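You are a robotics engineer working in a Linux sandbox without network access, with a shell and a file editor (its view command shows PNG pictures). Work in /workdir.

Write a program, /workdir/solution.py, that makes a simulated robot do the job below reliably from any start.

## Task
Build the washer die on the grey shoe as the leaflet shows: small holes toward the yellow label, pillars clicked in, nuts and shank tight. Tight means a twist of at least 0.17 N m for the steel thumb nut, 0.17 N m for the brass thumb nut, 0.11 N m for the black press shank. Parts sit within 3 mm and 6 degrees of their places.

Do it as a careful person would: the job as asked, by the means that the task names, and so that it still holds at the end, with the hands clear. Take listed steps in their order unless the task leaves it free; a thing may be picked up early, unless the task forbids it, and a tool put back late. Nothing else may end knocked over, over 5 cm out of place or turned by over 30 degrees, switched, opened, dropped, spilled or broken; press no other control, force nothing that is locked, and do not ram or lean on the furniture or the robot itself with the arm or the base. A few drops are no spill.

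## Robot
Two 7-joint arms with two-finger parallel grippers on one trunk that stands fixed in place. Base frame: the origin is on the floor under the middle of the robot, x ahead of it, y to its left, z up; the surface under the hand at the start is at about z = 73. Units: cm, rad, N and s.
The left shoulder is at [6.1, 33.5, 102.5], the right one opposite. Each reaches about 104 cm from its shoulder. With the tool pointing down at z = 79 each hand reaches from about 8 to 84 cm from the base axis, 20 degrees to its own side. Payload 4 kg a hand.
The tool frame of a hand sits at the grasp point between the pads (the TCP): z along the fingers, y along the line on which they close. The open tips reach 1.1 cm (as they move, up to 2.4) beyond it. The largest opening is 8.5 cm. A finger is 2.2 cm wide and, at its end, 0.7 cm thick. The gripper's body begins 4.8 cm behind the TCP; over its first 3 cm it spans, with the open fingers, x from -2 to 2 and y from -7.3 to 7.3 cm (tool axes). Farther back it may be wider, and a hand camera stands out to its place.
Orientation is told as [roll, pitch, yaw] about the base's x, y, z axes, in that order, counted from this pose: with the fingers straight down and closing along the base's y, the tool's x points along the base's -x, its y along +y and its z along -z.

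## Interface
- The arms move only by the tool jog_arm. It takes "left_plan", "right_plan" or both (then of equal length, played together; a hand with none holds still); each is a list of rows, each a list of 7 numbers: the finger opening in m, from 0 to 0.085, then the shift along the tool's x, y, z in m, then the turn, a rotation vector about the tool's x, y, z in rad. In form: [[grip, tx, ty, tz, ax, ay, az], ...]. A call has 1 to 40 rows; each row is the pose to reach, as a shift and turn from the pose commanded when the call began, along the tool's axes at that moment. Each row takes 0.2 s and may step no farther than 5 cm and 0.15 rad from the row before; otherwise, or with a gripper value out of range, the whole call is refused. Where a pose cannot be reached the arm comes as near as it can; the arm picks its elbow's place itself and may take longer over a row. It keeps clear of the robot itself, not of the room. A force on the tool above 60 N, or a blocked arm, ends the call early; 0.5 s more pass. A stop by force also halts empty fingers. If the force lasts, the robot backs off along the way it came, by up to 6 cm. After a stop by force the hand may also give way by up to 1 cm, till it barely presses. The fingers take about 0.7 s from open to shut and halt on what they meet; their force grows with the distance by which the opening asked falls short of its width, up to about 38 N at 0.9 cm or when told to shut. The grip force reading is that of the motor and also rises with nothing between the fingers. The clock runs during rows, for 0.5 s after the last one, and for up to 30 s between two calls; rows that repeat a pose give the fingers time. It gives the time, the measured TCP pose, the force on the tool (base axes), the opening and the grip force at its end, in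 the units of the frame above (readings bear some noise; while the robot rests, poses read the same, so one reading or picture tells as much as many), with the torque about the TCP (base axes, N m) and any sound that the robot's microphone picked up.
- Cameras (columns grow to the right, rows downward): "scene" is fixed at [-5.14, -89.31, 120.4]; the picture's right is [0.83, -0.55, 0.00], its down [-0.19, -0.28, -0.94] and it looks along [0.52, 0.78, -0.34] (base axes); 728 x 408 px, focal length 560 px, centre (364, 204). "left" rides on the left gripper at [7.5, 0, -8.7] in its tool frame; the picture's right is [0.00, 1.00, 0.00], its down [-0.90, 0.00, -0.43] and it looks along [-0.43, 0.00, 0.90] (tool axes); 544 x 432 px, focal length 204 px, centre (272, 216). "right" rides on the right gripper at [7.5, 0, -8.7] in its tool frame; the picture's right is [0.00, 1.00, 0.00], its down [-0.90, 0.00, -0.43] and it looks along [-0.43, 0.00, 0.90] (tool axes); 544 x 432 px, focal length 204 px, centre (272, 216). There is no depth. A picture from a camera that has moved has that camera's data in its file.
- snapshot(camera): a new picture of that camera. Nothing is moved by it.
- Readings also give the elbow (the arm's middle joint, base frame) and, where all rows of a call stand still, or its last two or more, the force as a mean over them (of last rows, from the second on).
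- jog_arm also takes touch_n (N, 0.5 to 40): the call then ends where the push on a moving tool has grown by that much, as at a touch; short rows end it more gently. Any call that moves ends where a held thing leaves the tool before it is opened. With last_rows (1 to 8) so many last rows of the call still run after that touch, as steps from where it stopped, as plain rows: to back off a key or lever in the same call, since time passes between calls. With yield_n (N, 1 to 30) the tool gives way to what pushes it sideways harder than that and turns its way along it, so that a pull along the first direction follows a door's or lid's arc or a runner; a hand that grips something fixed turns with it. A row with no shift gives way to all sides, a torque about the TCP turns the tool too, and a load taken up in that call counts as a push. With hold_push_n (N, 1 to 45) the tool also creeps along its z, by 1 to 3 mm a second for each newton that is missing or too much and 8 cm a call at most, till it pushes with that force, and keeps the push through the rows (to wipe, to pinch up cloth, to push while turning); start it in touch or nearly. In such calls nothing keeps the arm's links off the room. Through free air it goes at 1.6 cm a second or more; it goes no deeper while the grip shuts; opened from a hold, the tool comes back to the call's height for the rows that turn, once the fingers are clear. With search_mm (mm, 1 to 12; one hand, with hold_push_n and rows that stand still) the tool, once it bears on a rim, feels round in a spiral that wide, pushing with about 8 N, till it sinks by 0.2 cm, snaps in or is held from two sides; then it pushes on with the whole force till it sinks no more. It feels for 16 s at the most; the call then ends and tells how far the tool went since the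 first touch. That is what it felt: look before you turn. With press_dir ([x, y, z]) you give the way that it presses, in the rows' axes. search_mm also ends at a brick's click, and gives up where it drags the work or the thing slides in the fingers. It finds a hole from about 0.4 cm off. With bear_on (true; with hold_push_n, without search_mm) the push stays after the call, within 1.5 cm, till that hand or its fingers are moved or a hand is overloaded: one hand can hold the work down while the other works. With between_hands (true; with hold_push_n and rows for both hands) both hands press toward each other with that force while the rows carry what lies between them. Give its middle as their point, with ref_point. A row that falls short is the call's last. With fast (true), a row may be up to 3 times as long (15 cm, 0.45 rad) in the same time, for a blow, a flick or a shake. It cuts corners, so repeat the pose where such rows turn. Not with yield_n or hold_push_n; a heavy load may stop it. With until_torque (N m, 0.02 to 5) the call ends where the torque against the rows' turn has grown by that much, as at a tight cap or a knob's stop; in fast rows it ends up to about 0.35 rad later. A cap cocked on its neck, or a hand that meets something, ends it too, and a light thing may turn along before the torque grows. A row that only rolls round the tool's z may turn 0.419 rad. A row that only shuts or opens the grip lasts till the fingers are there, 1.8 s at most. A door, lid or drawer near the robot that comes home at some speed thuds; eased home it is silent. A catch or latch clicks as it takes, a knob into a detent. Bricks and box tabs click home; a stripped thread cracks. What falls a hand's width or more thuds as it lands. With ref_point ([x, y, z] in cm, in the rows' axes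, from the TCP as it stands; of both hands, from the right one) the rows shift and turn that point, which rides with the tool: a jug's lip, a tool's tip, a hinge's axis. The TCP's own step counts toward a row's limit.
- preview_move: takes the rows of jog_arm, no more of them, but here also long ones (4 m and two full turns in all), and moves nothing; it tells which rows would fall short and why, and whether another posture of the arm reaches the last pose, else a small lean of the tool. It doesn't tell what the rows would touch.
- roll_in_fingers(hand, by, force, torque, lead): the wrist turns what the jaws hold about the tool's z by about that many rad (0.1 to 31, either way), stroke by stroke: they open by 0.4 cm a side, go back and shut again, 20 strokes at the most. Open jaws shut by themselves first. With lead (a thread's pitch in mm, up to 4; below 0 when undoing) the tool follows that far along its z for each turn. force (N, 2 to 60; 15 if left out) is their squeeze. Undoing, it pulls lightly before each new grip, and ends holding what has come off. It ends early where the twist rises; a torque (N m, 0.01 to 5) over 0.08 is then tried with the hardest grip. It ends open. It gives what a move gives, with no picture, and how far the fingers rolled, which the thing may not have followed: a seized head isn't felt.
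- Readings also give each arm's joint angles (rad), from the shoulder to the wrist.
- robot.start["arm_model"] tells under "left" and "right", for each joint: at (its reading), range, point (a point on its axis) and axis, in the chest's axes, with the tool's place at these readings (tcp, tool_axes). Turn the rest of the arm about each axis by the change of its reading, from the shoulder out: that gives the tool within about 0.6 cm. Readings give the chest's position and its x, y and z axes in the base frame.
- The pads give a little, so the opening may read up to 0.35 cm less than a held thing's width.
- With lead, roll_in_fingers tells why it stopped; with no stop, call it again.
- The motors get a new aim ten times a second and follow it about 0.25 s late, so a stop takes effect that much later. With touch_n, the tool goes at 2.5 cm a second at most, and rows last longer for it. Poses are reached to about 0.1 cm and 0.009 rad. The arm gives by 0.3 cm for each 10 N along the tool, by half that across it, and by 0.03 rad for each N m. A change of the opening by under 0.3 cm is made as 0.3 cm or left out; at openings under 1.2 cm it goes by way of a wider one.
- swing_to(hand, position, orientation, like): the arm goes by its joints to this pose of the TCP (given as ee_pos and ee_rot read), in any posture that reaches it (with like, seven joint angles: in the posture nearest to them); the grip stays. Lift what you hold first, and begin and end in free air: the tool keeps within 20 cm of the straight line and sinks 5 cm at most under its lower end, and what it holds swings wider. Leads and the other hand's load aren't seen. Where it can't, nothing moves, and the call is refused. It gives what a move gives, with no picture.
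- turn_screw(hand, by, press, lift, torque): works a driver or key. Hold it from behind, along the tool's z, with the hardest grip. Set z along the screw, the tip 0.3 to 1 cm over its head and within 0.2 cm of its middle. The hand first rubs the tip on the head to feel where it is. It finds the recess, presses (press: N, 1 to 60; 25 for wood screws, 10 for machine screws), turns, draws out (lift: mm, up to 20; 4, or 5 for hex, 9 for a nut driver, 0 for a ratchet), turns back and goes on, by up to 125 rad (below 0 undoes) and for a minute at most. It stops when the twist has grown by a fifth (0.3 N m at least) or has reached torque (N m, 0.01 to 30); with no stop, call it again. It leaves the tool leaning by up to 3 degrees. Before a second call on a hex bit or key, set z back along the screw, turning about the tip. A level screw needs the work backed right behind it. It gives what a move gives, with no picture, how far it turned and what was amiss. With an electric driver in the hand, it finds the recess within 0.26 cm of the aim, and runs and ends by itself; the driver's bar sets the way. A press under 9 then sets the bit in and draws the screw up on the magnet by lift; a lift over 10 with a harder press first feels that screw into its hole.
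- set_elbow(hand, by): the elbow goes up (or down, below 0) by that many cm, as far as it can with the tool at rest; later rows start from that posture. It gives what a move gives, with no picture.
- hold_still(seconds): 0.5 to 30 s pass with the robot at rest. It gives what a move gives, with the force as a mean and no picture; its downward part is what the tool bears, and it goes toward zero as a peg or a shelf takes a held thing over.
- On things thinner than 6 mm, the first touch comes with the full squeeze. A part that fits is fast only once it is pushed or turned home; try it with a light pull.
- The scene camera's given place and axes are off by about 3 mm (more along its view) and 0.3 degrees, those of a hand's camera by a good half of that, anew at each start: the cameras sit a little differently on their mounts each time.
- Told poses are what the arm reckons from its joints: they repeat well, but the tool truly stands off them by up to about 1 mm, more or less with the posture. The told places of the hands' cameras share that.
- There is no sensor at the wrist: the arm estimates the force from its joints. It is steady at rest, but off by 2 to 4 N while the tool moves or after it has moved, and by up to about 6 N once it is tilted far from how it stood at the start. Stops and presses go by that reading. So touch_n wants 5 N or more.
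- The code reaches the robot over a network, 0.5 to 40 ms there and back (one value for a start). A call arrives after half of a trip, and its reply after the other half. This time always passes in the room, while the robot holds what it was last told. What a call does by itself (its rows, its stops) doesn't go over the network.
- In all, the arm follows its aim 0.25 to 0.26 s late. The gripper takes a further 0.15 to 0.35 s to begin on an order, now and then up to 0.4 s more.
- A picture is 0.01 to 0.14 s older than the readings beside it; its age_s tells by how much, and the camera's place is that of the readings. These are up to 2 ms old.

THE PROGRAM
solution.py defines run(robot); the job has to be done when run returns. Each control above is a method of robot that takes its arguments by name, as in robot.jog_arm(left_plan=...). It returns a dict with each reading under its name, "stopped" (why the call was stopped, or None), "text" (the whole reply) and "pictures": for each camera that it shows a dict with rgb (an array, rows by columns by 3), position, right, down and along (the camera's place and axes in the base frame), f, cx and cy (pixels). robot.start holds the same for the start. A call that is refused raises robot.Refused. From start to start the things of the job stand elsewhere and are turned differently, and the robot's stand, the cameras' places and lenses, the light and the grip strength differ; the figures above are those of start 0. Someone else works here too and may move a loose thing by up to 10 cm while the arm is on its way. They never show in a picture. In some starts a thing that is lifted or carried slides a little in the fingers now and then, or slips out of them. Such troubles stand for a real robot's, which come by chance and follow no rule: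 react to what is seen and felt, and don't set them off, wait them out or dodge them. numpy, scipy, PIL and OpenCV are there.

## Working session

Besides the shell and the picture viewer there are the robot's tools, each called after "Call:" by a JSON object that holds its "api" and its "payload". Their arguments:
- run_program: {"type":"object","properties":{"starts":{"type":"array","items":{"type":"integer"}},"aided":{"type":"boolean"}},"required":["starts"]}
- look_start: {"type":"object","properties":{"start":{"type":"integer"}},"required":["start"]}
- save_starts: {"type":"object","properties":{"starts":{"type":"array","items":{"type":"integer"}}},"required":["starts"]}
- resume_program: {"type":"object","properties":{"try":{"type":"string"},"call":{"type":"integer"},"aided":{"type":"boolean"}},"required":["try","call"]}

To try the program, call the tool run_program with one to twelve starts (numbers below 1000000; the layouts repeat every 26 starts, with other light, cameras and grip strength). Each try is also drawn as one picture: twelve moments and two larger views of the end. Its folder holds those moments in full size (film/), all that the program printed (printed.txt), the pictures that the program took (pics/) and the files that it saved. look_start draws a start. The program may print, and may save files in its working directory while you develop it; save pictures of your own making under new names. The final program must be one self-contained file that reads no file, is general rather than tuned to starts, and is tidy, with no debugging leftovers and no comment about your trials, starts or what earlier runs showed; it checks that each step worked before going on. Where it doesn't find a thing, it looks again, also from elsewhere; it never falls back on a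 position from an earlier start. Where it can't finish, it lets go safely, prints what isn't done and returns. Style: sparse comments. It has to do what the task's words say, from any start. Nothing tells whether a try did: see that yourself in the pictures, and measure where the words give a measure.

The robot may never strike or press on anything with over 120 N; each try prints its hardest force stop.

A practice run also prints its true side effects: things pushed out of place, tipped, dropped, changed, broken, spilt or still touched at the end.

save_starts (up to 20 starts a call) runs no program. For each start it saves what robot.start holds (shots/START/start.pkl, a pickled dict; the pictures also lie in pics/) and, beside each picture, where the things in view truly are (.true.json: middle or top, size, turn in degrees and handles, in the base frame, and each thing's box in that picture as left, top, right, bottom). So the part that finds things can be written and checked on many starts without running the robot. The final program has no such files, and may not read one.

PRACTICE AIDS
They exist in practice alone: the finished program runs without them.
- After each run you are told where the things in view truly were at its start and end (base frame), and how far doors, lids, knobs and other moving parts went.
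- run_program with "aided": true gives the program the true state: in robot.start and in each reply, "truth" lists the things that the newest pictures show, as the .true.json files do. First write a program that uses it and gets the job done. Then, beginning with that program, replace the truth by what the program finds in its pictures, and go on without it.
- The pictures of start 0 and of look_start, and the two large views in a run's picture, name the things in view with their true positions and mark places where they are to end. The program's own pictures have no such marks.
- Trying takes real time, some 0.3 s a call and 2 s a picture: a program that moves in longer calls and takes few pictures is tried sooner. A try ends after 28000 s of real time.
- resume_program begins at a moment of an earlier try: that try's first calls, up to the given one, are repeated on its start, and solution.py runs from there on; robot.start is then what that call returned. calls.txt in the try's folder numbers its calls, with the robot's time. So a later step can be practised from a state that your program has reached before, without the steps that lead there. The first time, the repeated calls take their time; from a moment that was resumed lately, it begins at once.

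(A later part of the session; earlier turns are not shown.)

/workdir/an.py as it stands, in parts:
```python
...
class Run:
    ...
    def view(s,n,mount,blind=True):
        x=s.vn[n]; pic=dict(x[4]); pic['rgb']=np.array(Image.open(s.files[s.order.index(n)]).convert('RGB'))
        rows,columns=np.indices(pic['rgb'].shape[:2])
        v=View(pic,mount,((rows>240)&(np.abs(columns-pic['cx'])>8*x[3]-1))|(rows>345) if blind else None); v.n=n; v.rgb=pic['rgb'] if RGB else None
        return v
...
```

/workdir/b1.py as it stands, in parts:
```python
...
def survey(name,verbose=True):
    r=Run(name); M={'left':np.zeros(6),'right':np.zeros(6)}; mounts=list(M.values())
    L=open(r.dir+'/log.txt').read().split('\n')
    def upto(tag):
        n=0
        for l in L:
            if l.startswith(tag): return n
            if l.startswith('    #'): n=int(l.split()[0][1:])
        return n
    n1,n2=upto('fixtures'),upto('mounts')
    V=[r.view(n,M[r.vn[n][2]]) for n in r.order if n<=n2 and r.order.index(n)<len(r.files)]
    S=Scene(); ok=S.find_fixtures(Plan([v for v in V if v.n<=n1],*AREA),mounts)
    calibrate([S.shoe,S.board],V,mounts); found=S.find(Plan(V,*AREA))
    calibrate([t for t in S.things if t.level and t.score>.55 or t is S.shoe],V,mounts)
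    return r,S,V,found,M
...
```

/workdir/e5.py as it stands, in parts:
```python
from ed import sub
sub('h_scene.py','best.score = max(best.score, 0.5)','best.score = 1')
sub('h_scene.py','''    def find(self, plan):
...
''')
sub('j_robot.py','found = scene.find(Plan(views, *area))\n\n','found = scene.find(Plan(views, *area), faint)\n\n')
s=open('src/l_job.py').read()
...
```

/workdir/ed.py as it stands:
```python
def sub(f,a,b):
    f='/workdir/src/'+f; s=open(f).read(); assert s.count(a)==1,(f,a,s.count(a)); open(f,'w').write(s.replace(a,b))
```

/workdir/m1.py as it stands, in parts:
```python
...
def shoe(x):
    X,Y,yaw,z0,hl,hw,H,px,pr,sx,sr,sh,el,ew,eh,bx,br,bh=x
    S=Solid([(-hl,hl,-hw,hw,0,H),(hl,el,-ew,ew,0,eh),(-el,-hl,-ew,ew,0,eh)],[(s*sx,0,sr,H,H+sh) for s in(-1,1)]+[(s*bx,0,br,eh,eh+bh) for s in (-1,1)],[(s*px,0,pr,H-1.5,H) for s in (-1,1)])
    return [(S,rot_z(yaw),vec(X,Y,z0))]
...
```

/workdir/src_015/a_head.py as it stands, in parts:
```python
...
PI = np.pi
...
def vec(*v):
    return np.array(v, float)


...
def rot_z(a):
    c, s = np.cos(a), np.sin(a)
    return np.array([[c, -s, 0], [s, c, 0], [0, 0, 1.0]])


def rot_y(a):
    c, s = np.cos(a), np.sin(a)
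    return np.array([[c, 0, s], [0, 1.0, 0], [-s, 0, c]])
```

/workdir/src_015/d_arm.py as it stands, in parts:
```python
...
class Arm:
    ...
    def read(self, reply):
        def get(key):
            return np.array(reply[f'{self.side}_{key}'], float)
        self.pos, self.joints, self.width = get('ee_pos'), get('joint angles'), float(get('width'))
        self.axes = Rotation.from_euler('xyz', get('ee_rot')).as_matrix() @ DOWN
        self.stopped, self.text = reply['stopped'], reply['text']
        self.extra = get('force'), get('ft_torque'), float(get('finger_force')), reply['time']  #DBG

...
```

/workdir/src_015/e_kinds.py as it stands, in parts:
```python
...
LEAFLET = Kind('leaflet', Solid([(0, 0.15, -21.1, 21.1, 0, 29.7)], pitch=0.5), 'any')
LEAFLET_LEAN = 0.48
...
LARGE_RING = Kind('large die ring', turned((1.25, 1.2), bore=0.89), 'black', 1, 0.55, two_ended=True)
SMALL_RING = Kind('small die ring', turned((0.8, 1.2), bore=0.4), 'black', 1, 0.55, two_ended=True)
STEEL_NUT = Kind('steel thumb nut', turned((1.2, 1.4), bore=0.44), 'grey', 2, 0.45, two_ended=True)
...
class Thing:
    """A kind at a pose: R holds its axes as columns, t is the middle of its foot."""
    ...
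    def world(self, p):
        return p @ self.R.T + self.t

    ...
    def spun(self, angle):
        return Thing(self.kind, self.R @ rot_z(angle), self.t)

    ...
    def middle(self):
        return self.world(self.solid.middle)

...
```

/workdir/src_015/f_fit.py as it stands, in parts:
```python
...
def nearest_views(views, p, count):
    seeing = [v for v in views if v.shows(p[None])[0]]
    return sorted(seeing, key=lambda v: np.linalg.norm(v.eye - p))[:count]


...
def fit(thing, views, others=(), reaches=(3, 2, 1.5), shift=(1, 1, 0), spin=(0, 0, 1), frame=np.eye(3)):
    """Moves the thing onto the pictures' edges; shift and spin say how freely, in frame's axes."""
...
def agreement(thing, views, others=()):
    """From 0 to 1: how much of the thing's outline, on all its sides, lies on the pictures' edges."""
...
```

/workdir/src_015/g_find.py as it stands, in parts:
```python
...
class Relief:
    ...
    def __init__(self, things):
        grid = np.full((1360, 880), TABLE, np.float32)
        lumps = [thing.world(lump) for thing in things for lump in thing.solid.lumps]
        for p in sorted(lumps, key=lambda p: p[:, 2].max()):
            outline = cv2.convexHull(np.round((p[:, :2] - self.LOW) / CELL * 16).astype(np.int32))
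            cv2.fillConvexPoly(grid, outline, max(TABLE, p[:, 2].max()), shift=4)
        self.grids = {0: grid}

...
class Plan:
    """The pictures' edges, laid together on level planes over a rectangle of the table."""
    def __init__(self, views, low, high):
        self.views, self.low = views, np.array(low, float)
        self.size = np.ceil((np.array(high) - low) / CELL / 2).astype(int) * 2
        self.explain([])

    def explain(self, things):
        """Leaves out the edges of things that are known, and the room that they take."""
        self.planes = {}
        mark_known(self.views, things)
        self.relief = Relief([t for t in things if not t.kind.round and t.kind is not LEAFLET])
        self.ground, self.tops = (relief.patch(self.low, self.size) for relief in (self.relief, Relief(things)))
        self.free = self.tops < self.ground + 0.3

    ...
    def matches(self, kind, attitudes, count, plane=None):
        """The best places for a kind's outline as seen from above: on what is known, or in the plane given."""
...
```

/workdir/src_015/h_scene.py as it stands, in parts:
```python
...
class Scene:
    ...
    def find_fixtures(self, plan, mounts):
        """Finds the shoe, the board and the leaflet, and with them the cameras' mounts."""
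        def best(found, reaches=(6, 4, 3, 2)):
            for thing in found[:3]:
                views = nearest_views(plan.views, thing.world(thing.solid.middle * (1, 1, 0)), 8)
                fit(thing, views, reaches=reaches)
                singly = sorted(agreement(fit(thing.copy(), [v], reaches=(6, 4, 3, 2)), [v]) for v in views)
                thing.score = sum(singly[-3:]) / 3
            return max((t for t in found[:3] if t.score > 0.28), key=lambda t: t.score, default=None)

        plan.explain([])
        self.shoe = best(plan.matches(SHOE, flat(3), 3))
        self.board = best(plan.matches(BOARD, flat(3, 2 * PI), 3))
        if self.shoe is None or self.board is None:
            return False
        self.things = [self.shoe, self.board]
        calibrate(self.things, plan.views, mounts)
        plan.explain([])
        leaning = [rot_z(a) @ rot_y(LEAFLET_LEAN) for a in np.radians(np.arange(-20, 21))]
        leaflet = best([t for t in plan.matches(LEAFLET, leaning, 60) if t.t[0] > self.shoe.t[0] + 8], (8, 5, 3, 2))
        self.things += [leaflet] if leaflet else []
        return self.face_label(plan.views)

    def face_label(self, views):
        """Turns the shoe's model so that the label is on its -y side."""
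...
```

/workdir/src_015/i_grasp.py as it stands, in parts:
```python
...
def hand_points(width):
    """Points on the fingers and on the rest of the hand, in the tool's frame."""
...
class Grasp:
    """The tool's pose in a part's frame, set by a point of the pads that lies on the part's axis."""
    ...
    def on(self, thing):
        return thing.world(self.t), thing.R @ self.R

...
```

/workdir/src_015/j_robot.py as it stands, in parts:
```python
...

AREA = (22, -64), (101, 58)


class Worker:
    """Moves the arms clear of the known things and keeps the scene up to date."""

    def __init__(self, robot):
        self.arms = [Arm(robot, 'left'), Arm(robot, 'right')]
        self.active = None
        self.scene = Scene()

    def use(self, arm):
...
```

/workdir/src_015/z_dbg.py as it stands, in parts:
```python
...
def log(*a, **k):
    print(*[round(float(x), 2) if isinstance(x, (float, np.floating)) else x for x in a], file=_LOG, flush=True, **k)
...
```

View /workdir/runs/015_start19/film.png

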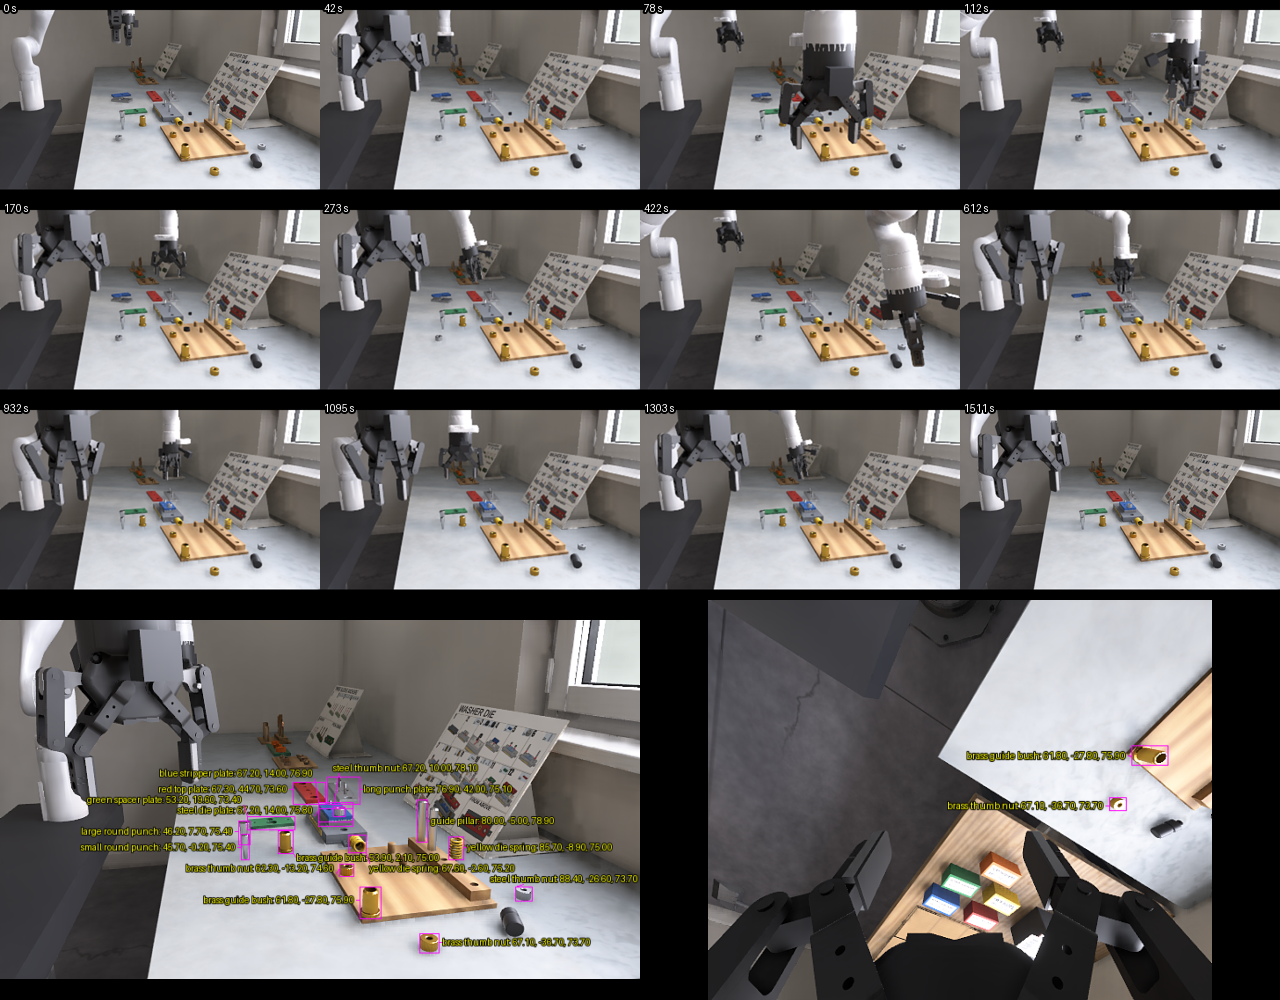

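```bash
cd /workdir && for d in runs/014_start* runs/015_start*; do echo -n "${d#runs/} "; grep -m1 "^fixtures" $d/log.txt | sed 's/tilt [0-9]* //g; s/fixtures//' | cut -c1-175; done; cat b1.py; cat src/g_find.py
```

```text
014_start0  [<shoe [57.21 -1.   75.6 ] yaw -90.0 s 0.64>, <board [ 61.2  -30.49  74.35] yaw -90.0 s 0.68>, <leaflet [83.7   4.15 86.21] yaw 0.6 s 0.97>]
014_start1  [<shoe [57.23  9.02 75.6 ] yaw -90.0 s 0.64>, <board [ 61.22 -20.51  74.35] yaw -90.0 s 0.69>, <leaflet [84.96 23.37 86.21] yaw -1.0 s 0.97>]
014_start10  [<shoe [62.23  9.03 75.6 ] yaw -90.0 s 0.59>, <board [ 66.25 -20.49  74.35] yaw -89.9 s 0.72>, <leaflet [89.82 25.32 86.21] yaw -2.8 s 0.90>]
014_start11  [<shoe [57.23  4.03 75.6 ] yaw -89.9 s 0.71>, <board [ 61.26 -25.46  74.35] yaw -90.0 s 0.70>, <leaflet [85.02 12.04 86.21] yaw 2.0 s 0.98>]
014_start12  [<shoe [57.19 -0.98 75.6 ] yaw -90.0 s 0.71>, <board [ 61.2  -30.48  74.35] yaw -89.9 s 0.69>, <leaflet [88.69  4.52 86.21] yaw 4.9 s 0.96>]
014_start2  [<shoe [57.2  13.97 75.6 ] yaw -89.9 s 0.73>, <board [ 61.37 -17.47  74.35] yaw -90.0 s 0.72>, <leaflet [86.06 14.23 86.21] yaw -5.3 s 0.98>]
014_start3  [<shoe [57.16 -5.95 75.6 ] yaw -90.1 s 0.66>, <board [ 61.14 -35.45  74.35] yaw -89.9 s 0.70>, <leaflet [88.1  -4.56 86.21] yaw 1.5 s 0.96>]
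014_start4  [<shoe [62.28 -5.97 75.6 ] yaw -90.0 s 0.66>, <board [ 66.29 -35.5   74.35] yaw -90.0 s 0.74>, <leaflet [92.22  2.71 86.21] yaw 2.4 s 0.86>]
014_start5  [<shoe [57.23  8.99 75.6 ] yaw -90.1 s 0.69>, <board [ 61.2  -20.54  74.35] yaw -90.0 s 0.74>, <leaflet [85.52 12.2  86.21] yaw 0.3 s 0.95>]
014_start6  [<shoe [57.16 -6.01 75.6 ] yaw -90.1 s 0.68>, <board [ 61.11 -35.5   74.35] yaw -90.0 s 0.74>, <leaflet [84.6   0.25 86.21] yaw 0.8 s 0.96>]
014_start7  [<shoe [62.18  9.06 75.6 ] yaw -90.0 s 0.66>, <board [ 66.19 -20.51  74.35] yaw -90.0 s 0.71>, <leaflet [92.53 18.41 86.21] yaw 1.0 s 0.97>]
014_start9  [<shoe [57.31  4.01 75.6 ] yaw -89.9 s 0.69>, <board [ 61.36 -25.54  74.35] yaw -90.0 s 0.73>, <leaflet [84.45  9.69 86.21] yaw 3.8 s 0.92>]
015_start13  [<shoe [57.32  8.97 75.6 ] yaw -90.1 s 0.67>, <board [ 62.43 -22.45  74.35] yaw -90.8 s 0.69>, <leaflet [85.37 12.26 86.21] yaw -2.4 s 0.97>]
015_start14  [<shoe [62.19 -6.03 75.6 ] yaw -90.1 s 0.68>, <board [ 67.37 -33.77  74.35] yaw -90.1 s 0.81>, <leaflet [91.56  0.88 86.21] yaw 7.2 s 0.96>]
015_start15  [<shoe [57.29 14.06 75.6 ] yaw -90.0 s 0.70>, <board [ 61.26 -15.48  74.35] yaw -90.0 s 0.70>, <leaflet [85.21 27.43 86.21] yaw -4.0 s 0.92>]
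015_start16  [<shoe [57.21  8.99 75.6 ] yaw -90.0 s 0.63>, <board [ 61.22 -20.51  74.35] yaw -89.9 s 0.70>, <leaflet [86.97 14.55 86.21] yaw 3.6 s 0.92>]
015_start17  [<shoe [57.22  4.05 75.6 ] yaw -89.9 s 0.68>, <board [ 61.22 -25.45  74.35] yaw -90.0 s 0.75>, <leaflet [83.84 17.14 86.21] yaw -1.2 s 0.96>]
015_start18  [<shoe [57.23 14.   75.6 ] yaw -89.9 s 0.69>, <board [ 61.23 -15.51  74.35] yaw -90.0 s 0.69>, <leaflet [84.97 15.17 86.21] yaw -2.4 s 0.95>]
015_start19  [<shoe [67.15 14.1  75.6 ] yaw -90.0 s 0.65>, <board [ 71.15 -15.38  74.35] yaw -90.0 s 0.80>, <leaflet [ 85.7  -23.05  86.21] yaw 0.0 s 0.69>]
015_start20  [<shoe [62.22  4.03 75.6 ] yaw -89.9 s 0.69>, <board [ 65.96 -28.6   74.35] yaw -88.6 s 0.72>, <leaflet [92.91  3.13 86.21] yaw -0.2 s 0.90>]
015_start21  [<shoe [62.14  9.03 75.6 ] yaw -90.2 s 0.66>, <board [ 66.14 -20.51  74.35] yaw -90.0 s 0.74>, <leaflet [91.75 19.66 86.21] yaw 4.0 s 0.88>]
015_start22  [<shoe [57.3   8.97 75.6 ] yaw -90.1 s 0.69>, <board [ 61.26 -20.52  74.35] yaw -90.0 s 0.73>, <leaflet [85.28 17.43 86.21] yaw -12.1 s 0.95>]
015_start23  [<shoe [62.3 14.1 75.6] yaw -90.0 s 0.64>, <board [ 66.27 -15.41  74.35] yaw -90.1 s 0.76>, <leaflet [89.81 22.09 86.21] yaw 5.8 s 0.87>]
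015_start24  [<shoe [62.13 14.07 75.6 ] yaw -89.9 s 0.64>, <board [ 66.18 -15.46  74.35] yaw -90.0 s 0.76>, <leaflet [91.33 24.83 86.21] yaw 4.7 s 0.87>]
# replay of the survey's detection on the pictures of a run
import an,resource
from an import *
an.RGB=False
def survey(name,verbose=True):
    r=Run(name); M={'left':np.zeros(6),'right':np.zeros(6)}; mounts=list(M.values())
    L=open(r.dir+'/log.txt').read().split('\n')
    def upto(tag):
        n=0
        for l in L:
            if l.startswith(tag): return n
            if l.startswith('    #'): n=int(l.split()[0][1:])
        return n
    n1,n2=upto('fixtures'),upto('mounts')
    V=[r.view(n,M[r.vn[n][2]]) for n in r.order if n<=n2 and r.order.index(n)<len(r.files)]
    S=Scene(); ok=S.find_fixtures(Plan([v for v in V if v.n<=n1],*AREA),mounts)
    calibrate([S.shoe,S.board],V,mounts); found=S.find(Plan(V,*AREA))
    calibrate([t for t in S.things if t.level and t.score>.55 or t is S.shoe],V,mounts)
    return r,S,V,found,M
if __name__=='__main__':
  for name in sys.argv[1:]:
    t0=time.time(); r,S,V,found,M=survey(name)
    print(name,len(V),'views',f'{time.time()-t0:.0f}s','rss',resource.getrusage(0).ru_maxrss//1024,'missing',[k.name for k in S.missing()])
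    print('  ',' '.join(f'{t.kind.name.split()[0][:2]}{t.kind.name.split()[-1][:3]}:{t.score:.2f}' for t in S.things))
# ---------------------------------------------------------------- finding

CELL = 0.125
PLANE_STEP = 0.9


class Relief:
    """The height of the given things over the table, on a grid."""

    LOW = vec(5, -85)

    def __init__(self, things):
        grid = np.full((1360, 880), TABLE, np.float32)
        lumps = [thing.world(lump) for thing in things for lump in thing.solid.lumps]
        for p in sorted(lumps, key=lambda p: p[:, 2].max()):
            outline = cv2.convexHull(np.round((p[:, :2] - self.LOW) / CELL * 16).astype(np.int32))
            cv2.fillConvexPoly(grid, outline, max(TABLE, p[:, 2].max()), shift=4)
        self.grids = {0: grid}

    def at(self, p, margin=0.0):
        """The greatest height within the margin of each point."""
        n = int(round(margin / CELL))
        if n not in self.grids:
            self.grids[n] = cv2.dilate(self.grids[0], cv2.getStructuringElement(cv2.MORPH_ELLIPSE, (2 * n + 1,) * 2))
        i = np.clip(np.round((p[..., :2] - self.LOW) / CELL).astype(int), 0, (879, 1359))
        return self.grids[n][i[..., 1], i[..., 0]]

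    def patch(self, low, size):
        i, j = np.round((low - self.LOW) / CELL).astype(int)
        return self.grids[0][j:j + size[1], i:i + size[0]].copy()


def mark_known(views, things):
    """Marks the edges of these things in the pictures, so that they count for no other."""
    for view in views:
        view.known[:] = 0
        for thing in things:
            if np.linalg.norm(view.eye - thing.middle) < 45 + thing.solid.radius:
                p, t = seen_edges(thing, view)
                ends = view.project(p[:, None] + t[:, None] * vec(-1, 1)[:, None] * thing.solid.pitch * 0.8)
                cv2.polylines(view.known, list(np.round(ends).astype(np.int32)), False, 1, 2)


class Plan:
    """The pictures' edges, laid together on level planes over a rectangle of the table."""

    def __init__(self, views, low, high):
        self.views, self.low = views, np.array(low, float)
        self.size = np.ceil((np.array(high) - low) / CELL / 2).astype(int) * 2
        self.explain([])

    def explain(self, things):
        """Leaves out the edges of things that are known, and the room that they take."""
        self.planes = {}
        mark_known(self.views, things)
        self.relief = Relief([t for t in things if not t.kind.round and t.kind is not LEAFLET])
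        self.ground, self.tops = (relief.patch(self.low, self.size) for relief in (self.relief, Relief(things)))
        self.free = self.tops < self.ground + 0.3

    def plane(self, level, coiled):
        """The edge directions on the plane that many steps over the table."""
        if (level, coiled) not in self.planes:
            z = TABLE + 0.35 + level * PLANE_STEP
            total = np.zeros((*self.size[::-1], 2), np.float32)
            weight = np.full(self.size[::-1], 0.03, np.float32)
            for v in self.views:
                h = v.eye[2] - z
                i0, i1 = (np.clip((v.eye[:2] + s * h - self.low) / CELL, 0, self.size).astype(int) for s in (-1, 1))
                if (i1 - i0).min() < 4:
                    continue
                corner = vec(*(self.low + i0 * CELL), z) - v.eye
                K = np.array([[v.f, 0, v.centre[0]], [0, v.f, v.centre[1]], [0, 0, 1]])
                H = K @ v.axes.T @ np.c_[[CELL, 0, 0], [0, CELL, 0], corner]
                image, mask = (cv2.warpPerspective(a, H, (i1 - i0).tolist(), flags=mode | cv2.WARP_INVERSE_MAP)
                               for a, mode in ((v.layer(coiled), cv2.INTER_LINEAR),
                                               (v.usable * (2 - v.known), cv2.INTER_NEAREST)))
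                x, y = (corner[k] + np.arange(i1[k] - i0[k]) * CELL for k in (0, 1))
                w = np.outer(np.exp(-2.5 * (y / h) ** 2), np.exp(-2.5 * (x / h) ** 2)).astype(np.float32)
                window = np.s_[i0[1]:i1[1], i0[0]:i1[0]]
                field = edge_directions(image, EDGE_FLOOR * min(1.0, CELL * v.f / h))
                total[window] += field * (w * (mask == 2))[..., None]
                weight[window] += w * mask * np.float32(0.5)
            self.planes[level, coiled] = (total / weight[..., None]).astype(np.float16)
        return self.planes[level, coiled]

    def field(self, height, coiled):
        """The edge directions at a height over whatever is known to lie there."""
        levels = np.round((self.ground + height - TABLE - 0.35) / PLANE_STEP).astype(np.int8)
        field = np.zeros((*levels.shape, 2), np.float32)
        for level in np.unique(levels[self.free]):
            here = self.free & (levels == level)
            field[here] = self.plane(level, coiled)[here]
        return field

    def matches(self, kind, attitudes, count, plane=None):
        """The best places for a kind's outline as seen from above: on what is known, or in the plane given."""
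        solid, up = Thing(kind, attitudes[0], UP).solid, attitudes[0][2]
        scale = 1 if solid.radius < 2 or len(attitudes) == 1 else 2
        cell = CELL * scale
        heights = (solid.points - solid.middle) @ up
        level = heights.max() * abs(up[2]) if kind.round else heights.min() + kind.height * (kind is not LEAFLET)
        if plane is None:
            field, ground, free = self.field(level - heights.min(), solid.coiled), self.ground, self.free
        else:
            field = self.plane(plane, solid.coiled).astype(np.float32)
            ground = np.full_like(self.ground, TABLE + 0.35 + plane * PLANE_STEP - level + heights.min())
            free = (ground > TABLE - 0.5) & (ground < ndimage.maximum_filter(self.tops, int(2 * solid.radius / CELL)) + 1)
        field = cv2.split(cv2.resize(field, None, fx=1 / scale, fy=1 / scale, interpolation=cv2.INTER_AREA))
        points, tangents = solid.edges(solid.middle + 500 * up)
        near = np.abs((points - solid.middle) @ up - level) < (0.7 if abs(up[2]) < 0.5 else 0.25)
        points, tangents = points[near] - solid.middle, tangents[near]
        share = np.full(len(points), 1 / ((tangents @ attitudes[0].T)[:, :2] ** 2).sum())
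        if solid.outline:
            # A straight edge that runs on past both ends is no such part.
            side, step = tangents[:, 2] > 0.5, UP * (kind.height + 0.5)
            points = np.vstack([points, points[side] + step, points[side] - step])
            tangents = np.vstack([tangents, tangents[side], tangents[side]])
            share = np.r_[share, -0.4 * share[side], -0.4 * share[side]]
        half = int(np.linalg.norm(points, axis=1).max() / cell) + 3
        best = np.zeros(field[0].shape, np.float32)
        which = np.zeros(best.shape, np.uint8)
        for n, R in enumerate(attitudes):
            p, t = points @ R.T, tangents @ R.T
            weights = np.c_[t[:, 1] ** 2 - t[:, 0] ** 2, -2 * t[:, 0] * t[:, 1]] * share[:, None]
            kernel = np.zeros((2 * half + 1, 2 * half + 1, 2), np.float32)
            i = np.round(p[:, :2] / cell).astype(int) + half
            np.add.at(kernel, (i[:, 1], i[:, 0]), weights)
            kernel = cv2.split(cv2.GaussianBlur(kernel, (0, 0), 0.5))
            score = sum(cv2.filter2D(f, -1, k, borderType=cv2.BORDER_CONSTANT) for f, k in zip(field, kernel))
            which[score > best] = n
            best = np.maximum(best, score)
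        best *= free[::scale, ::scale]
        peaks = np.argwhere((best == ndimage.maximum_filter(best, int(2.0 / cell))) & (best > 0.08))
        found = []
        for j, i in sorted(peaks, key=lambda k: -best[k[0], k[1]])[:count]:
            R = attitudes[which[j, i]]
            middle = vec(*(self.low + (vec(i, j) + (scale - 1) / 4) * cell), ground[j * scale, i * scale] - heights.min())
            found.append(Thing(kind, R, middle - R @ solid.middle))
            found[-1].score = best[j, i]
        return found


def flat(step, span=PI):
    return [rot_z(a) for a in np.arange(0, span - 1e-6, np.radians(step))]


def plain(kind):
    return [flat(360 if kind.round else 4)]


def odd(kind):
    """Groups of attitudes of a turned part that has fallen over."""
    lying = [R @ kind.lying for R in flat(min(12, 36 / kind.height), PI if kind.two_ended else 2 * PI)]
    return [lying] + [[rot_y(PI)]] * (not kind.two_ended) if kind.round else []


def shortlist(things, views, count):
    """The best so many of the things whose colour the pictures bear out; those in a crowd count for less."""
    chosen, things = [], list(things)
    places, scores = np.array([t.middle for t in things]), vec(*(t.score for t in things))
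    while len(chosen) < count and scores.any():
        k = scores.argmax()
        scores[k] = 0
        if hue_match(things[k], nearest_views(views, places[k], 3)) > 0.1:
            chosen.append(things[k])
            scores[np.linalg.norm(places - places[k], axis=1) < 15] *= 0.93
    return chosen
```

```bash
cd /workdir && cat src/f_fit.py
```

```text
# ---------------------------------------------------------------- fitting

def nearest_views(views, p, count):
    seeing = [v for v in views if v.shows(p[None])[0]]
    return sorted(seeing, key=lambda v: np.linalg.norm(v.eye - p))[:count]


def seen_edges(thing, view, others=()):
    p, t = thing.solid.edges(thing.local(view.eye))
    p, t = thing.world(p), t @ thing.R.T
    keep = view.shows(p)
    way = unit(view.eye - thing.middle)
    for other in others:
        off = other.middle - thing.middle
        apart = np.linalg.norm(off - way * max(0, off @ way))
        if other is not thing and keep.any() and apart < thing.solid.radius + other.solid.radius:
            keep[keep] = ~other.solid.hides(other.local(p[keep]), other.local(view.eye))
    return p[keep], t[keep]


def edge_rows(view, p, t, reach, coiled=False):
    """Per edge point: the change of its picture offset per cm of shift, the offset, the weight."""
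    normal, offset, strength = view.edge_offsets(p, t, reach, coiled)
    c = (p - view.eye) @ view.axes
    rate = np.c_[normal, -(normal * c[:, :2]).sum(1) / c[:, 2]] * view.f / c[:, 2:]
    return rate @ view.axes.T, offset, strength


def robust_step(J, r, w, prior, moved, scale):
    step = np.zeros(J.shape[1])
    for _ in range(4):
        weights = w / (1 + ((r - J @ step) / scale) ** 2)
        step = np.linalg.solve(J.T @ (J * weights[:, None]) + np.diag(prior ** -2.0),
                               J.T @ (weights * r) - moved / prior ** 2)
    return step


def fit(thing, views, others=(), reaches=(3, 2, 1.5), shift=(1, 1, 0), spin=(0, 0, 1), frame=np.eye(3)):
    """Moves the thing onto the pictures' edges; shift and spin say how freely, in frame's axes."""
    prior, moved = np.r_[shift, spin] + 1e-5, np.zeros(6)
    for reach in reaches:
        middle, rows = thing.middle, []
        for view in views:
            p, t = seen_edges(thing, view, others)
            if len(p) > 3:
                rate, offset, strength = edge_rows(view, p, t, reach, thing.solid.coiled)
                rows.append(np.c_[rate @ frame, np.cross(p - middle, rate) @ frame, offset, strength])
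        if not rows:
            break
        rows = np.vstack(rows)
        step = robust_step(rows[:, :6], rows[:, 6], rows[:, 7], prior, moved, 0.3 * reach)
        moved += step
        thing.R = turn(frame @ step[3:]) @ thing.R
        thing.t = middle + frame @ step[:3] - thing.R @ thing.solid.middle
    return thing


def edge_match(view, p, t, coiled=False):
    """Per point: its place in the picture, its direction there, and from -1 to 1 how an edge runs along."""
    uv = view.project(p)
    d = view.project(p + 0.02 * t) - uv
    x, y = unit(d).T
    field = view.directions(uv, coiled)
    return uv, d, field[:, 0] * (y * y - x * x) - field[:, 1] * 2 * x * y


def agreement(thing, views, others=()):
    """From 0 to 1: how much of the thing's outline, on all its sides, lies on the pictures' edges."""
    total, count = np.zeros(4), np.zeros(4)
    heading = np.arctan2(thing.R[1, 2], thing.R[0, 2]) if thing.kind.round and thing.tilt % PI > 1 else thing.yaw
    for view in views:
        p, t = seen_edges(thing, view, others)
        if len(p) > 3:
            uv, d, match = edge_match(view, p, t, thing.solid.coiled)
            known = sample(view.known, uv, cv2.INTER_NEAREST)
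            x, y, _ = (np.cross(t, unit(p - view.eye)) @ rot_z(heading)).T
            out = (p - thing.middle) @ rot_z(heading)
            side = np.where(abs(x) > abs(y), out[:, 0] > 0, 2 + (out[:, 1] > 0))
            length = np.hypot(*d.T)
            total += np.bincount(side, match * length * (1 - known), 4)
            count += np.bincount(side, length * (1 - 0.7 * known), 4)
    if not count.any():
        return 0.0
    mean = total.sum() / count.sum()
    spare = 0.05 * count.sum()
    score = 0.6 * mean + 0.4 * ((total + spare * mean) / (count + spare)).min()
    if thing.kind in POLISHED and abs(thing.R[2, 2]) < 0.5:
        return 0.6 * score + 0.9 * gleam(thing, views, others)
    return score


def gleam(thing, views, others):
    """From 0 to 1: how much more sharply a polished rod is streaked than the ground beside it."""
    rates = [0.0]
    for view in views:
        p, t = seen_edges(thing, view, others)
        side = np.abs(t @ thing.R[:, 2]) > 0.9
        p, t = p[side], t[side]
        out = (thing.local(p) * (1, 1, 0)) @ thing.R.T
        lines = [p - share * out for share in (0.25, 0.55, 0.85)] + [p + gap * unit(out) for gap in (0.45, 0.8)]
        if len(p):
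            uv, _, match = edge_match(view, np.vstack(lines), np.vstack([t] * 5))
            streaks, known = np.maximum(match, 0).reshape(5, -1) ** 5, sample(view.known, uv).reshape(5, -1)
            rates += list(streaks[:3].mean(0) * (1 - known[:3].max(0)) - streaks[3:].mean(0))
    return max(0.0, np.mean(rates))


def tint(points, views):
    """Lightness, yellowness and redness at these points, as logarithms over the pictures' grey."""
    seen = [np.log((sample(v.image, v.project(points[v.shows(points)])) + 4) / v.grey) for v in views]
    r, g, b = np.vstack(seen + [np.zeros((1, 3))]).T
    yellow = (r + g) / 2 - b
    return np.median([(r + g + b) / 3, yellow, r - g - 0.36 * yellow], axis=1)


def hue_match(thing, views):
    low, high = np.array(COLOURS[thing.kind.colour]).T
    seen = tint(thing.world(thing.solid.core), views)
    off = (seen - np.clip(seen, low, high)) / (0.4, 0.2, 0.06)
    return np.exp(-0.5 * off @ off)


def likeness(thing, views, others=()):
    return agreement(thing, views, others) * hue_match(thing, views)


def calibrate(things, views, mounts):
    """Fits the cameras' mounts together with things that lie flat on the table."""
    n = 3 * len(things)
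    prior = np.r_[np.ones(n), np.tile([0.25, 0.25, 0.3, 0.004, 0.004, 0.004], len(mounts))]
    for reach in (8, 8, 6, 5, 4, 3, 2.5, 2, 1.5):
        blocks = []
        for view, (i, thing) in itertools.product(views, enumerate(things)):
            if np.linalg.norm(view.eye - thing.middle) > 40:
                continue
            p, t = seen_edges(thing, view)
            if len(p) < 10:
                continue
            rate, offset, strength = edge_rows(view, p, t, reach)
            block = np.zeros((len(p), len(prior) + 2))
            block[:, 3 * i:3 * i + 3] = np.c_[rate[:, :2], np.cross(p - thing.t, rate)[:, 2]]
            k = n + 6 * [m is view.mount for m in mounts].index(True)
            block[:, k:k + 6] = -np.c_[rate @ view.told_axes, np.cross(p - view.eye, rate) @ view.axes]
            block[:, -2:] = np.c_[offset, strength * 0.2]
            blocks.append(block)
        rows = np.vstack(blocks)
        step = robust_step(rows[:, :-2], rows[:, -2], rows[:, -1], prior, np.r_[np.zeros(n), np.ravel(mounts)],
                           0.3 * reach)
        for thing, (x, y, a) in zip(things, step[:n].reshape(-1, 3)):
            thing.t, thing.R = thing.t + (x, y, 0), rot_z(a) @ thing.R
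        for mount, change in zip(mounts, step[n:].reshape(-1, 6)):
            mount += change
        for view in views:
            view.update()
```

```bash
cd /workdir && python3 - <<'E'
from ed import sub
sub('src/g_find.py','''    def __init__(self, views, low, high):
        self.views, self.low = views, np.array(low, float)''','''    def __init__(self, views, low, high, spread=1):
        self.views, self.low, self.spread = views, np.array(low, float), spread''')
sub('src/g_find.py','''                h = v.eye[2] - z
''','''                h = self.spread * (v.eye[2] - z)
''')
E
cat > b8.py <<'E'
# leaflet candidates on the overview pictures
import an
from an import *
an.RGB=False
for name in sys.argv[1:]:
    r=Run(name); L=open(r.dir+'/log.txt').read().split('\nfixtures')[0]; n1=int(re.findall(r'    #(\d+)',L)[-1])
    st=[x for x in r.notes if x[0]=='state'][0]; M=st[3]; shoe,board,old=map(unpack,st[2][:3])
    V=[r.view(n,M[r.vn[n][2]=='right']) for n in r.order if n<=n1]
    t0=time.time(); plan=Plan(V,(shoe.t[0]+12,-64),(112,58),2)
    leaning=[rot_z(a)@rot_y(LEAFLET_LEAN) for a in np.radians(np.arange(-20,21))]
    print(name,old.middle[:2],end=' | ')
    for t in plan.matches(LEAFLET,leaning,6):
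        s=t.score; vs=nearest_views(V,t.t,10); fit(t,vs,(),(8,5,3,2))
        print(t.middle[:2].round(0),f'{s:.2f} {agreement(t,vs,[shoe,board]):.2f}',end=' ')
    print(f'{time.time()-t0:.0f}s')
E
python3 b8.py 015_start19 015_start20 015_start22 015_start24 014_start4 014_start0
```

```text
Traceback (most recent call last):
  File "<stdin>", line 2, in <module>
  File "/workdir/ed.py", line 2, in sub
    f='/workdir/src/'+f; s=open(f).read(); assert s.count(a)==1,(f,a,s.count(a)); open(f,'w').write(s.replace(a,b))
                           ~~~~^^^
FileNotFoundError: [Errno 2] No such file or directory: '/workdir/src/src/g_find.py'
Traceback (most recent call last):
  File "/workdir/b8.py", line 9, in <module>
    t0=time.time(); plan=Plan(V,(shoe.t[0]+12,-64),(112,58),2)
                         ~~~~^^^^^^^^^^^^^^^^^^^^^^^^^^^^^^^^^
TypeError: Plan.__init__() takes 4 positional arguments but 5 were given
```

```bash
cd /workdir && python3 - <<'E'
from ed import sub
sub('g_find.py','''    def __init__(self, views, low, high):
        self.views, self.low = views, np.array(low, float)''','''    def __init__(self, views, low, high, spread=1):
        self.views, self.low, self.spread = views, np.array(low, float), spread''')
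sub('g_find.py','''                h = v.eye[2] - z
''','''                h = self.spread * (v.eye[2] - z)
''')
E
python3 b8.py 015_start19 015_start20 015_start22 015_start24 014_start4 014_start0
```

```text
015_start19 [ 85.7  -23.05] | [98. 13.] 0.69 0.78 [98. 11.] 0.68 0.91 [98. 10.] 0.68 0.90 [98. 11.] 0.57 0.90 [98.  5.] 0.56 0.23 [99.  9.] 0.55 0.75 1s
015_start20 [92.91  3.13] | [93.  3.] 0.87 0.92 [93. -1.] 0.79 0.91 [93. -2.] 0.79 0.90 [110.   4.] 0.60 0.43 [110.   5.] 0.60 0.52 [110.   1.] 0.60 0.84 1s
015_start22 [85.28 17.43] | [85. 17.] 0.83 0.76 [85. 15.] 0.73 0.34 [84. 11.] 0.65 0.31 [84. 10.] 0.63 0.30 [111. -32.] 0.60 0.58 [83.  8.] 0.59 0.31 2s
015_start24 [91.33 24.83] | [91. 25.] 0.75 0.86 [91. 23.] 0.71 0.86 [91. 29.] 0.70 0.44 [92. 21.] 0.68 0.79 [91. 34.] 0.60 0.55 [90. 37.] 0.56 0.79 1s
014_start4 [92.22  2.71] | [92.  3.] 0.78 0.79 [92. -1.] 0.70 0.78 [93. -6.] 0.63 0.66 [93. -7.] 0.60 0.65 [93. -8.] 0.58 0.33 [94. -5.] 0.57 0.62 1s
014_start0 [83.7   4.15] | [84.  4.] 0.84 0.87 [84. -8.] 0.53 0.32 [ 84. -11.] 0.47 0.32 [111. -41.] 0.45 0.51 [111. -42.] 0.45 0.50 [111. -43.] 0.45 0.51 2s
```

```bash
cd /workdir && sed -i 's/vs=nearest_views(V,t.t,10)/vs=V/; s/(112,58),2/(shoe.t[0]+42,58),2/' b8.py && python3 b8.py 015_start19 015_start20 015_start22 015_start24 014_start4 014_start0 015_start14 015_start21 014_start7 015_start15
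```

```text
015_start19 [ 85.7  -23.05] | [98. 13.] 0.69 0.31 [98. 10.] 0.68 0.60 [98. 10.] 0.68 0.60 [99. 10.] 0.57 0.42 [98.  5.] 0.56 0.17 [99.  9.] 0.55 0.33 2s
015_start20 [92.91  3.13] | [93.  3.] 0.87 0.89 [93. -1.] 0.79 0.19 [93. -2.] 0.79 0.24 [ 95. -43.] 0.57 0.27 [ 95. -44.] 0.56 0.27 [ 95. -46.] 0.56 0.31 2s
015_start22 [85.28 17.43] | [85. 17.] 0.83 0.70 [85. 15.] 0.73 0.28 [84. 11.] 0.65 0.28 [84. 10.] 0.63 0.30 [83.  8.] 0.59 0.25 [81. -2.] 0.44 0.18 2s
015_start24 [91.33 24.83] | [91. 25.] 0.75 0.71 [91. 23.] 0.71 0.37 [91. 29.] 0.70 0.23 [92. 22.] 0.68 0.20 [91. 34.] 0.60 0.23 [90. 37.] 0.56 0.35 2s
014_start4 [92.22  2.71] | [92.  3.] 0.78 0.82 [92. -1.] 0.70 0.12 [93. -6.] 0.63 0.26 [93. -8.] 0.60 0.19 [93. -9.] 0.58 0.23 [94. -5.] 0.57 0.27 2s
014_start0 [83.7   4.15] | [84.  4.] 0.84 0.86 [84. -8.] 0.53 0.26 [ 84. -11.] 0.47 0.31 [ 84. -14.] 0.43 0.18 [97.  2.] 0.43 0.18 [97.  1.] 0.42 0.18 2s
015_start14 [91.56  0.88] | [92.  1.] 0.85 0.90 [92. -0.] 0.80 0.50 [91.  3.] 0.79 0.36 [92. -2.] 0.78 0.23 [92. -5.] 0.74 0.26 [91.  7.] 0.70 0.25 2s
015_start21 [91.75 19.66] | [92. 20.] 0.77 0.63 [92. 22.] 0.71 0.33 [92. 17.] 0.69 0.23 [91. 27.] 0.65 0.27 [92. 14.] 0.62 0.19 [91. 30.] 0.59 0.21 2s
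014_start7 [92.53 18.41] | [93. 18.] 0.88 0.82 [93. 14.] 0.78 0.11 [93.  0.] 0.41 0.06 [93. -2.] 0.37 0.16 [85. 29.] 0.33 0.08 [86. 30.] 0.33 0.10 2s
015_start15 [85.21 27.43] | [85. 27.] 0.87 0.72 [86. 39.] 0.65 0.30 [85. 19.] 0.64 0.29 [83. 29.] 0.54 0.29 [99. 27.] 0.49 0.19 [99. 25.] 0.48 0.10 2s
```

```bash
cd /workdir && python3 - <<'E'
from ed import sub
# leaflet
sub('h_scene.py','''        def best(found, reaches=(6, 4, 3, 2)):
            for thing in found[:3]:
                views = nearest_views(plan.views, thing.world(thing.solid.middle * (1, 1, 0)), 8)
                fit(thing, views, reaches=reaches)
''','''        def best(found):
            for thing in found:
                views = nearest_views(plan.views, thing.t, 8)
                fit(thing, views, reaches=(6, 4, 3, 2))
''')
sub('h_scene.py','''(t for t in found[:3] if t.score > 0.28)''','''(t for t in found if t.score > 0.28)''')
sub('h_scene.py','''        plan.explain([])
        leaning = [rot_z(a) @ rot_y(LEAFLET_LEAN) for a in np.radians(np.arange(-20, 21))]
        leaflet = best([t for t in plan.matches(LEAFLET, leaning, 60) if t.t[0] > self.shoe.t[0] + 8], (8, 5, 3, 2))
        self.things += [leaflet] if leaflet else []
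        return self.face_label(plan.views)
''','''        return self.find_leaflet(plan.views) and self.face_label(plan.views)

    def find_leaflet(self, views):
        behind = Plan(views, (self.shoe.t[0] + 12, AREA[0][1]), (min(114, self.shoe.t[0] + 42), AREA[1][1]), 2)
        leaning = [rot_z(a) @ rot_y(LEAFLET_LEAN) for a in np.radians(np.arange(-25, 26))]
        found = [fit(thing, views, (), (8, 5, 3, 2)) for thing in behind.matches(LEAFLET, leaning, 12)]
        for thing in found:
            thing.score = agreement(thing, views, self.things)
        self.things += sorted(found, key=lambda t: -t.score)[:1]
        return bool(found)
''')
sub('j_robot.py','''AREA = (22, -64), (101, 58)


class Worker''','''class Worker''')
sub('g_find.py','''CELL = 0.125
''','''AREA = (22, -64), (101, 58)
CELL = 0.125
''')
E
cat > t14.py <<'E'
exec(open('/workdir/st.py').read())
for kind in (SMALL_RING,LARGE_RING,STEEL_NUT):
    r=kind.solid.rods[0,2]; out=[]
    for slant,across,depth,h in itertools.product((.6,.68,.76,.85,.95),np.arange(-1,1.1,.2),(0.0,),np.arange(0.1,1.2,.1)):
        g=Grasp(kind,slant,across,depth,h,0)
        lying=Thing(kind,rot_y(PI/2),vec(0,0,r)); c=-9
        for st in (lying,lying.spun(PI)):
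            p,R=g.on(st)
            if R[2,2]<-np.cos(1.0): c=(hand_points(round(g.width,1))[0]@R.T+p)[:,2].min()
        if c>.12: out.append((round(max(0,.15-g.low),2),round(g.contact,2),slant,round(across,1),round(h,1),round(c,2)))
    print(kind.name)
    for lim in (.34,.49,.64,.79): print('  ',lim,[tuple(map(float,x)) for x in sorted(o for o in out if o[1]>lim)[:3]])
E
python3 t14.py
```

```text
small die ring
   0.34 [(0.2, 0.4, 0.6, -0.4, 0.8, 0.22), (0.24, 0.4, 0.95, -0.0, 0.8, 0.16), (0.25, 0.4, 0.76, -0.2, 0.8, 0.15)]
   0.49 [(0.3, 0.5, 0.6, -0.4, 0.7, 0.22), (0.34, 0.5, 0.95, -0.0, 0.7, 0.16), (0.35, 0.5, 0.76, -0.2, 0.7, 0.15)]
   0.64 [(0.5, 0.7, 0.6, -0.4, 0.5, 0.22), (0.54, 0.7, 0.95, -0.0, 0.5, 0.16), (0.55, 0.7, 0.76, -0.2, 0.5, 0.15)]
   0.79 [(0.6, 0.8, 0.6, -0.4, 0.4, 0.22), (0.64, 0.8, 0.95, -0.0, 0.4, 0.16), (0.65, 0.8, 0.76, -0.2, 0.4, 0.15)]
large die ring
   0.34 [(0.0, 0.4, 0.6, -0.0, 0.8, 0.34), (0.0, 0.4, 0.6, 0.2, 0.8, 0.18), (0.0, 0.4, 0.68, 0.2, 0.8, 0.24)]
   0.49 [(0.0, 0.5, 0.6, 0.2, 0.7, 0.18), (0.0, 0.5, 0.76, 0.4, 0.7, 0.16), (0.0, 0.5, 0.85, 0.4, 0.7, 0.26)]
   0.64 [(0.0, 0.7, 0.95, 0.8, 0.5, 0.14), (0.0, 0.8, 0.95, 0.8, 0.4, 0.14), (0.03, 0.7, 0.85, 0.6, 0.5, 0.13)]
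   0.79 [(0.0, 0.8, 0.95, 0.8, 0.4, 0.14), (0.09, 0.9, 0.95, 0.8, 0.3, 0.14), (0.13, 0.8, 0.85, 0.6, 0.4, 0.13)]
steel thumb nut
   0.34 [(0.0, 0.4, 0.6, -0.4, 1.0, 0.62), (0.0, 0.4, 0.6, -0.2, 1.0, 0.46), (0.0, 0.4, 0.6, -0.0, 1.0, 0.29)]
   0.49 [(0.0, 0.5, 0.6, -0.2, 0.9, 0.46), (0.0, 0.5, 0.6, -0.0, 0.9, 0.29), (0.0, 0.5, 0.6, 0.2, 0.9, 0.13)]
   0.64 [(0.0, 0.7, 0.6, 0.2, 0.7, 0.13), (0.0, 0.7, 0.85, 0.4, 0.7, 0.21), (0.0, 0.7, 0.95, 0.6, 0.7, 0.21)]
   0.79 [(0.0, 0.8, 0.95, 0.6, 0.6, 0.21), (0.06, 0.8, 0.6, 0.2, 0.6, 0.13), (0.06, 0.9, 0.95, 0.6, 0.5, 0.21)]
```

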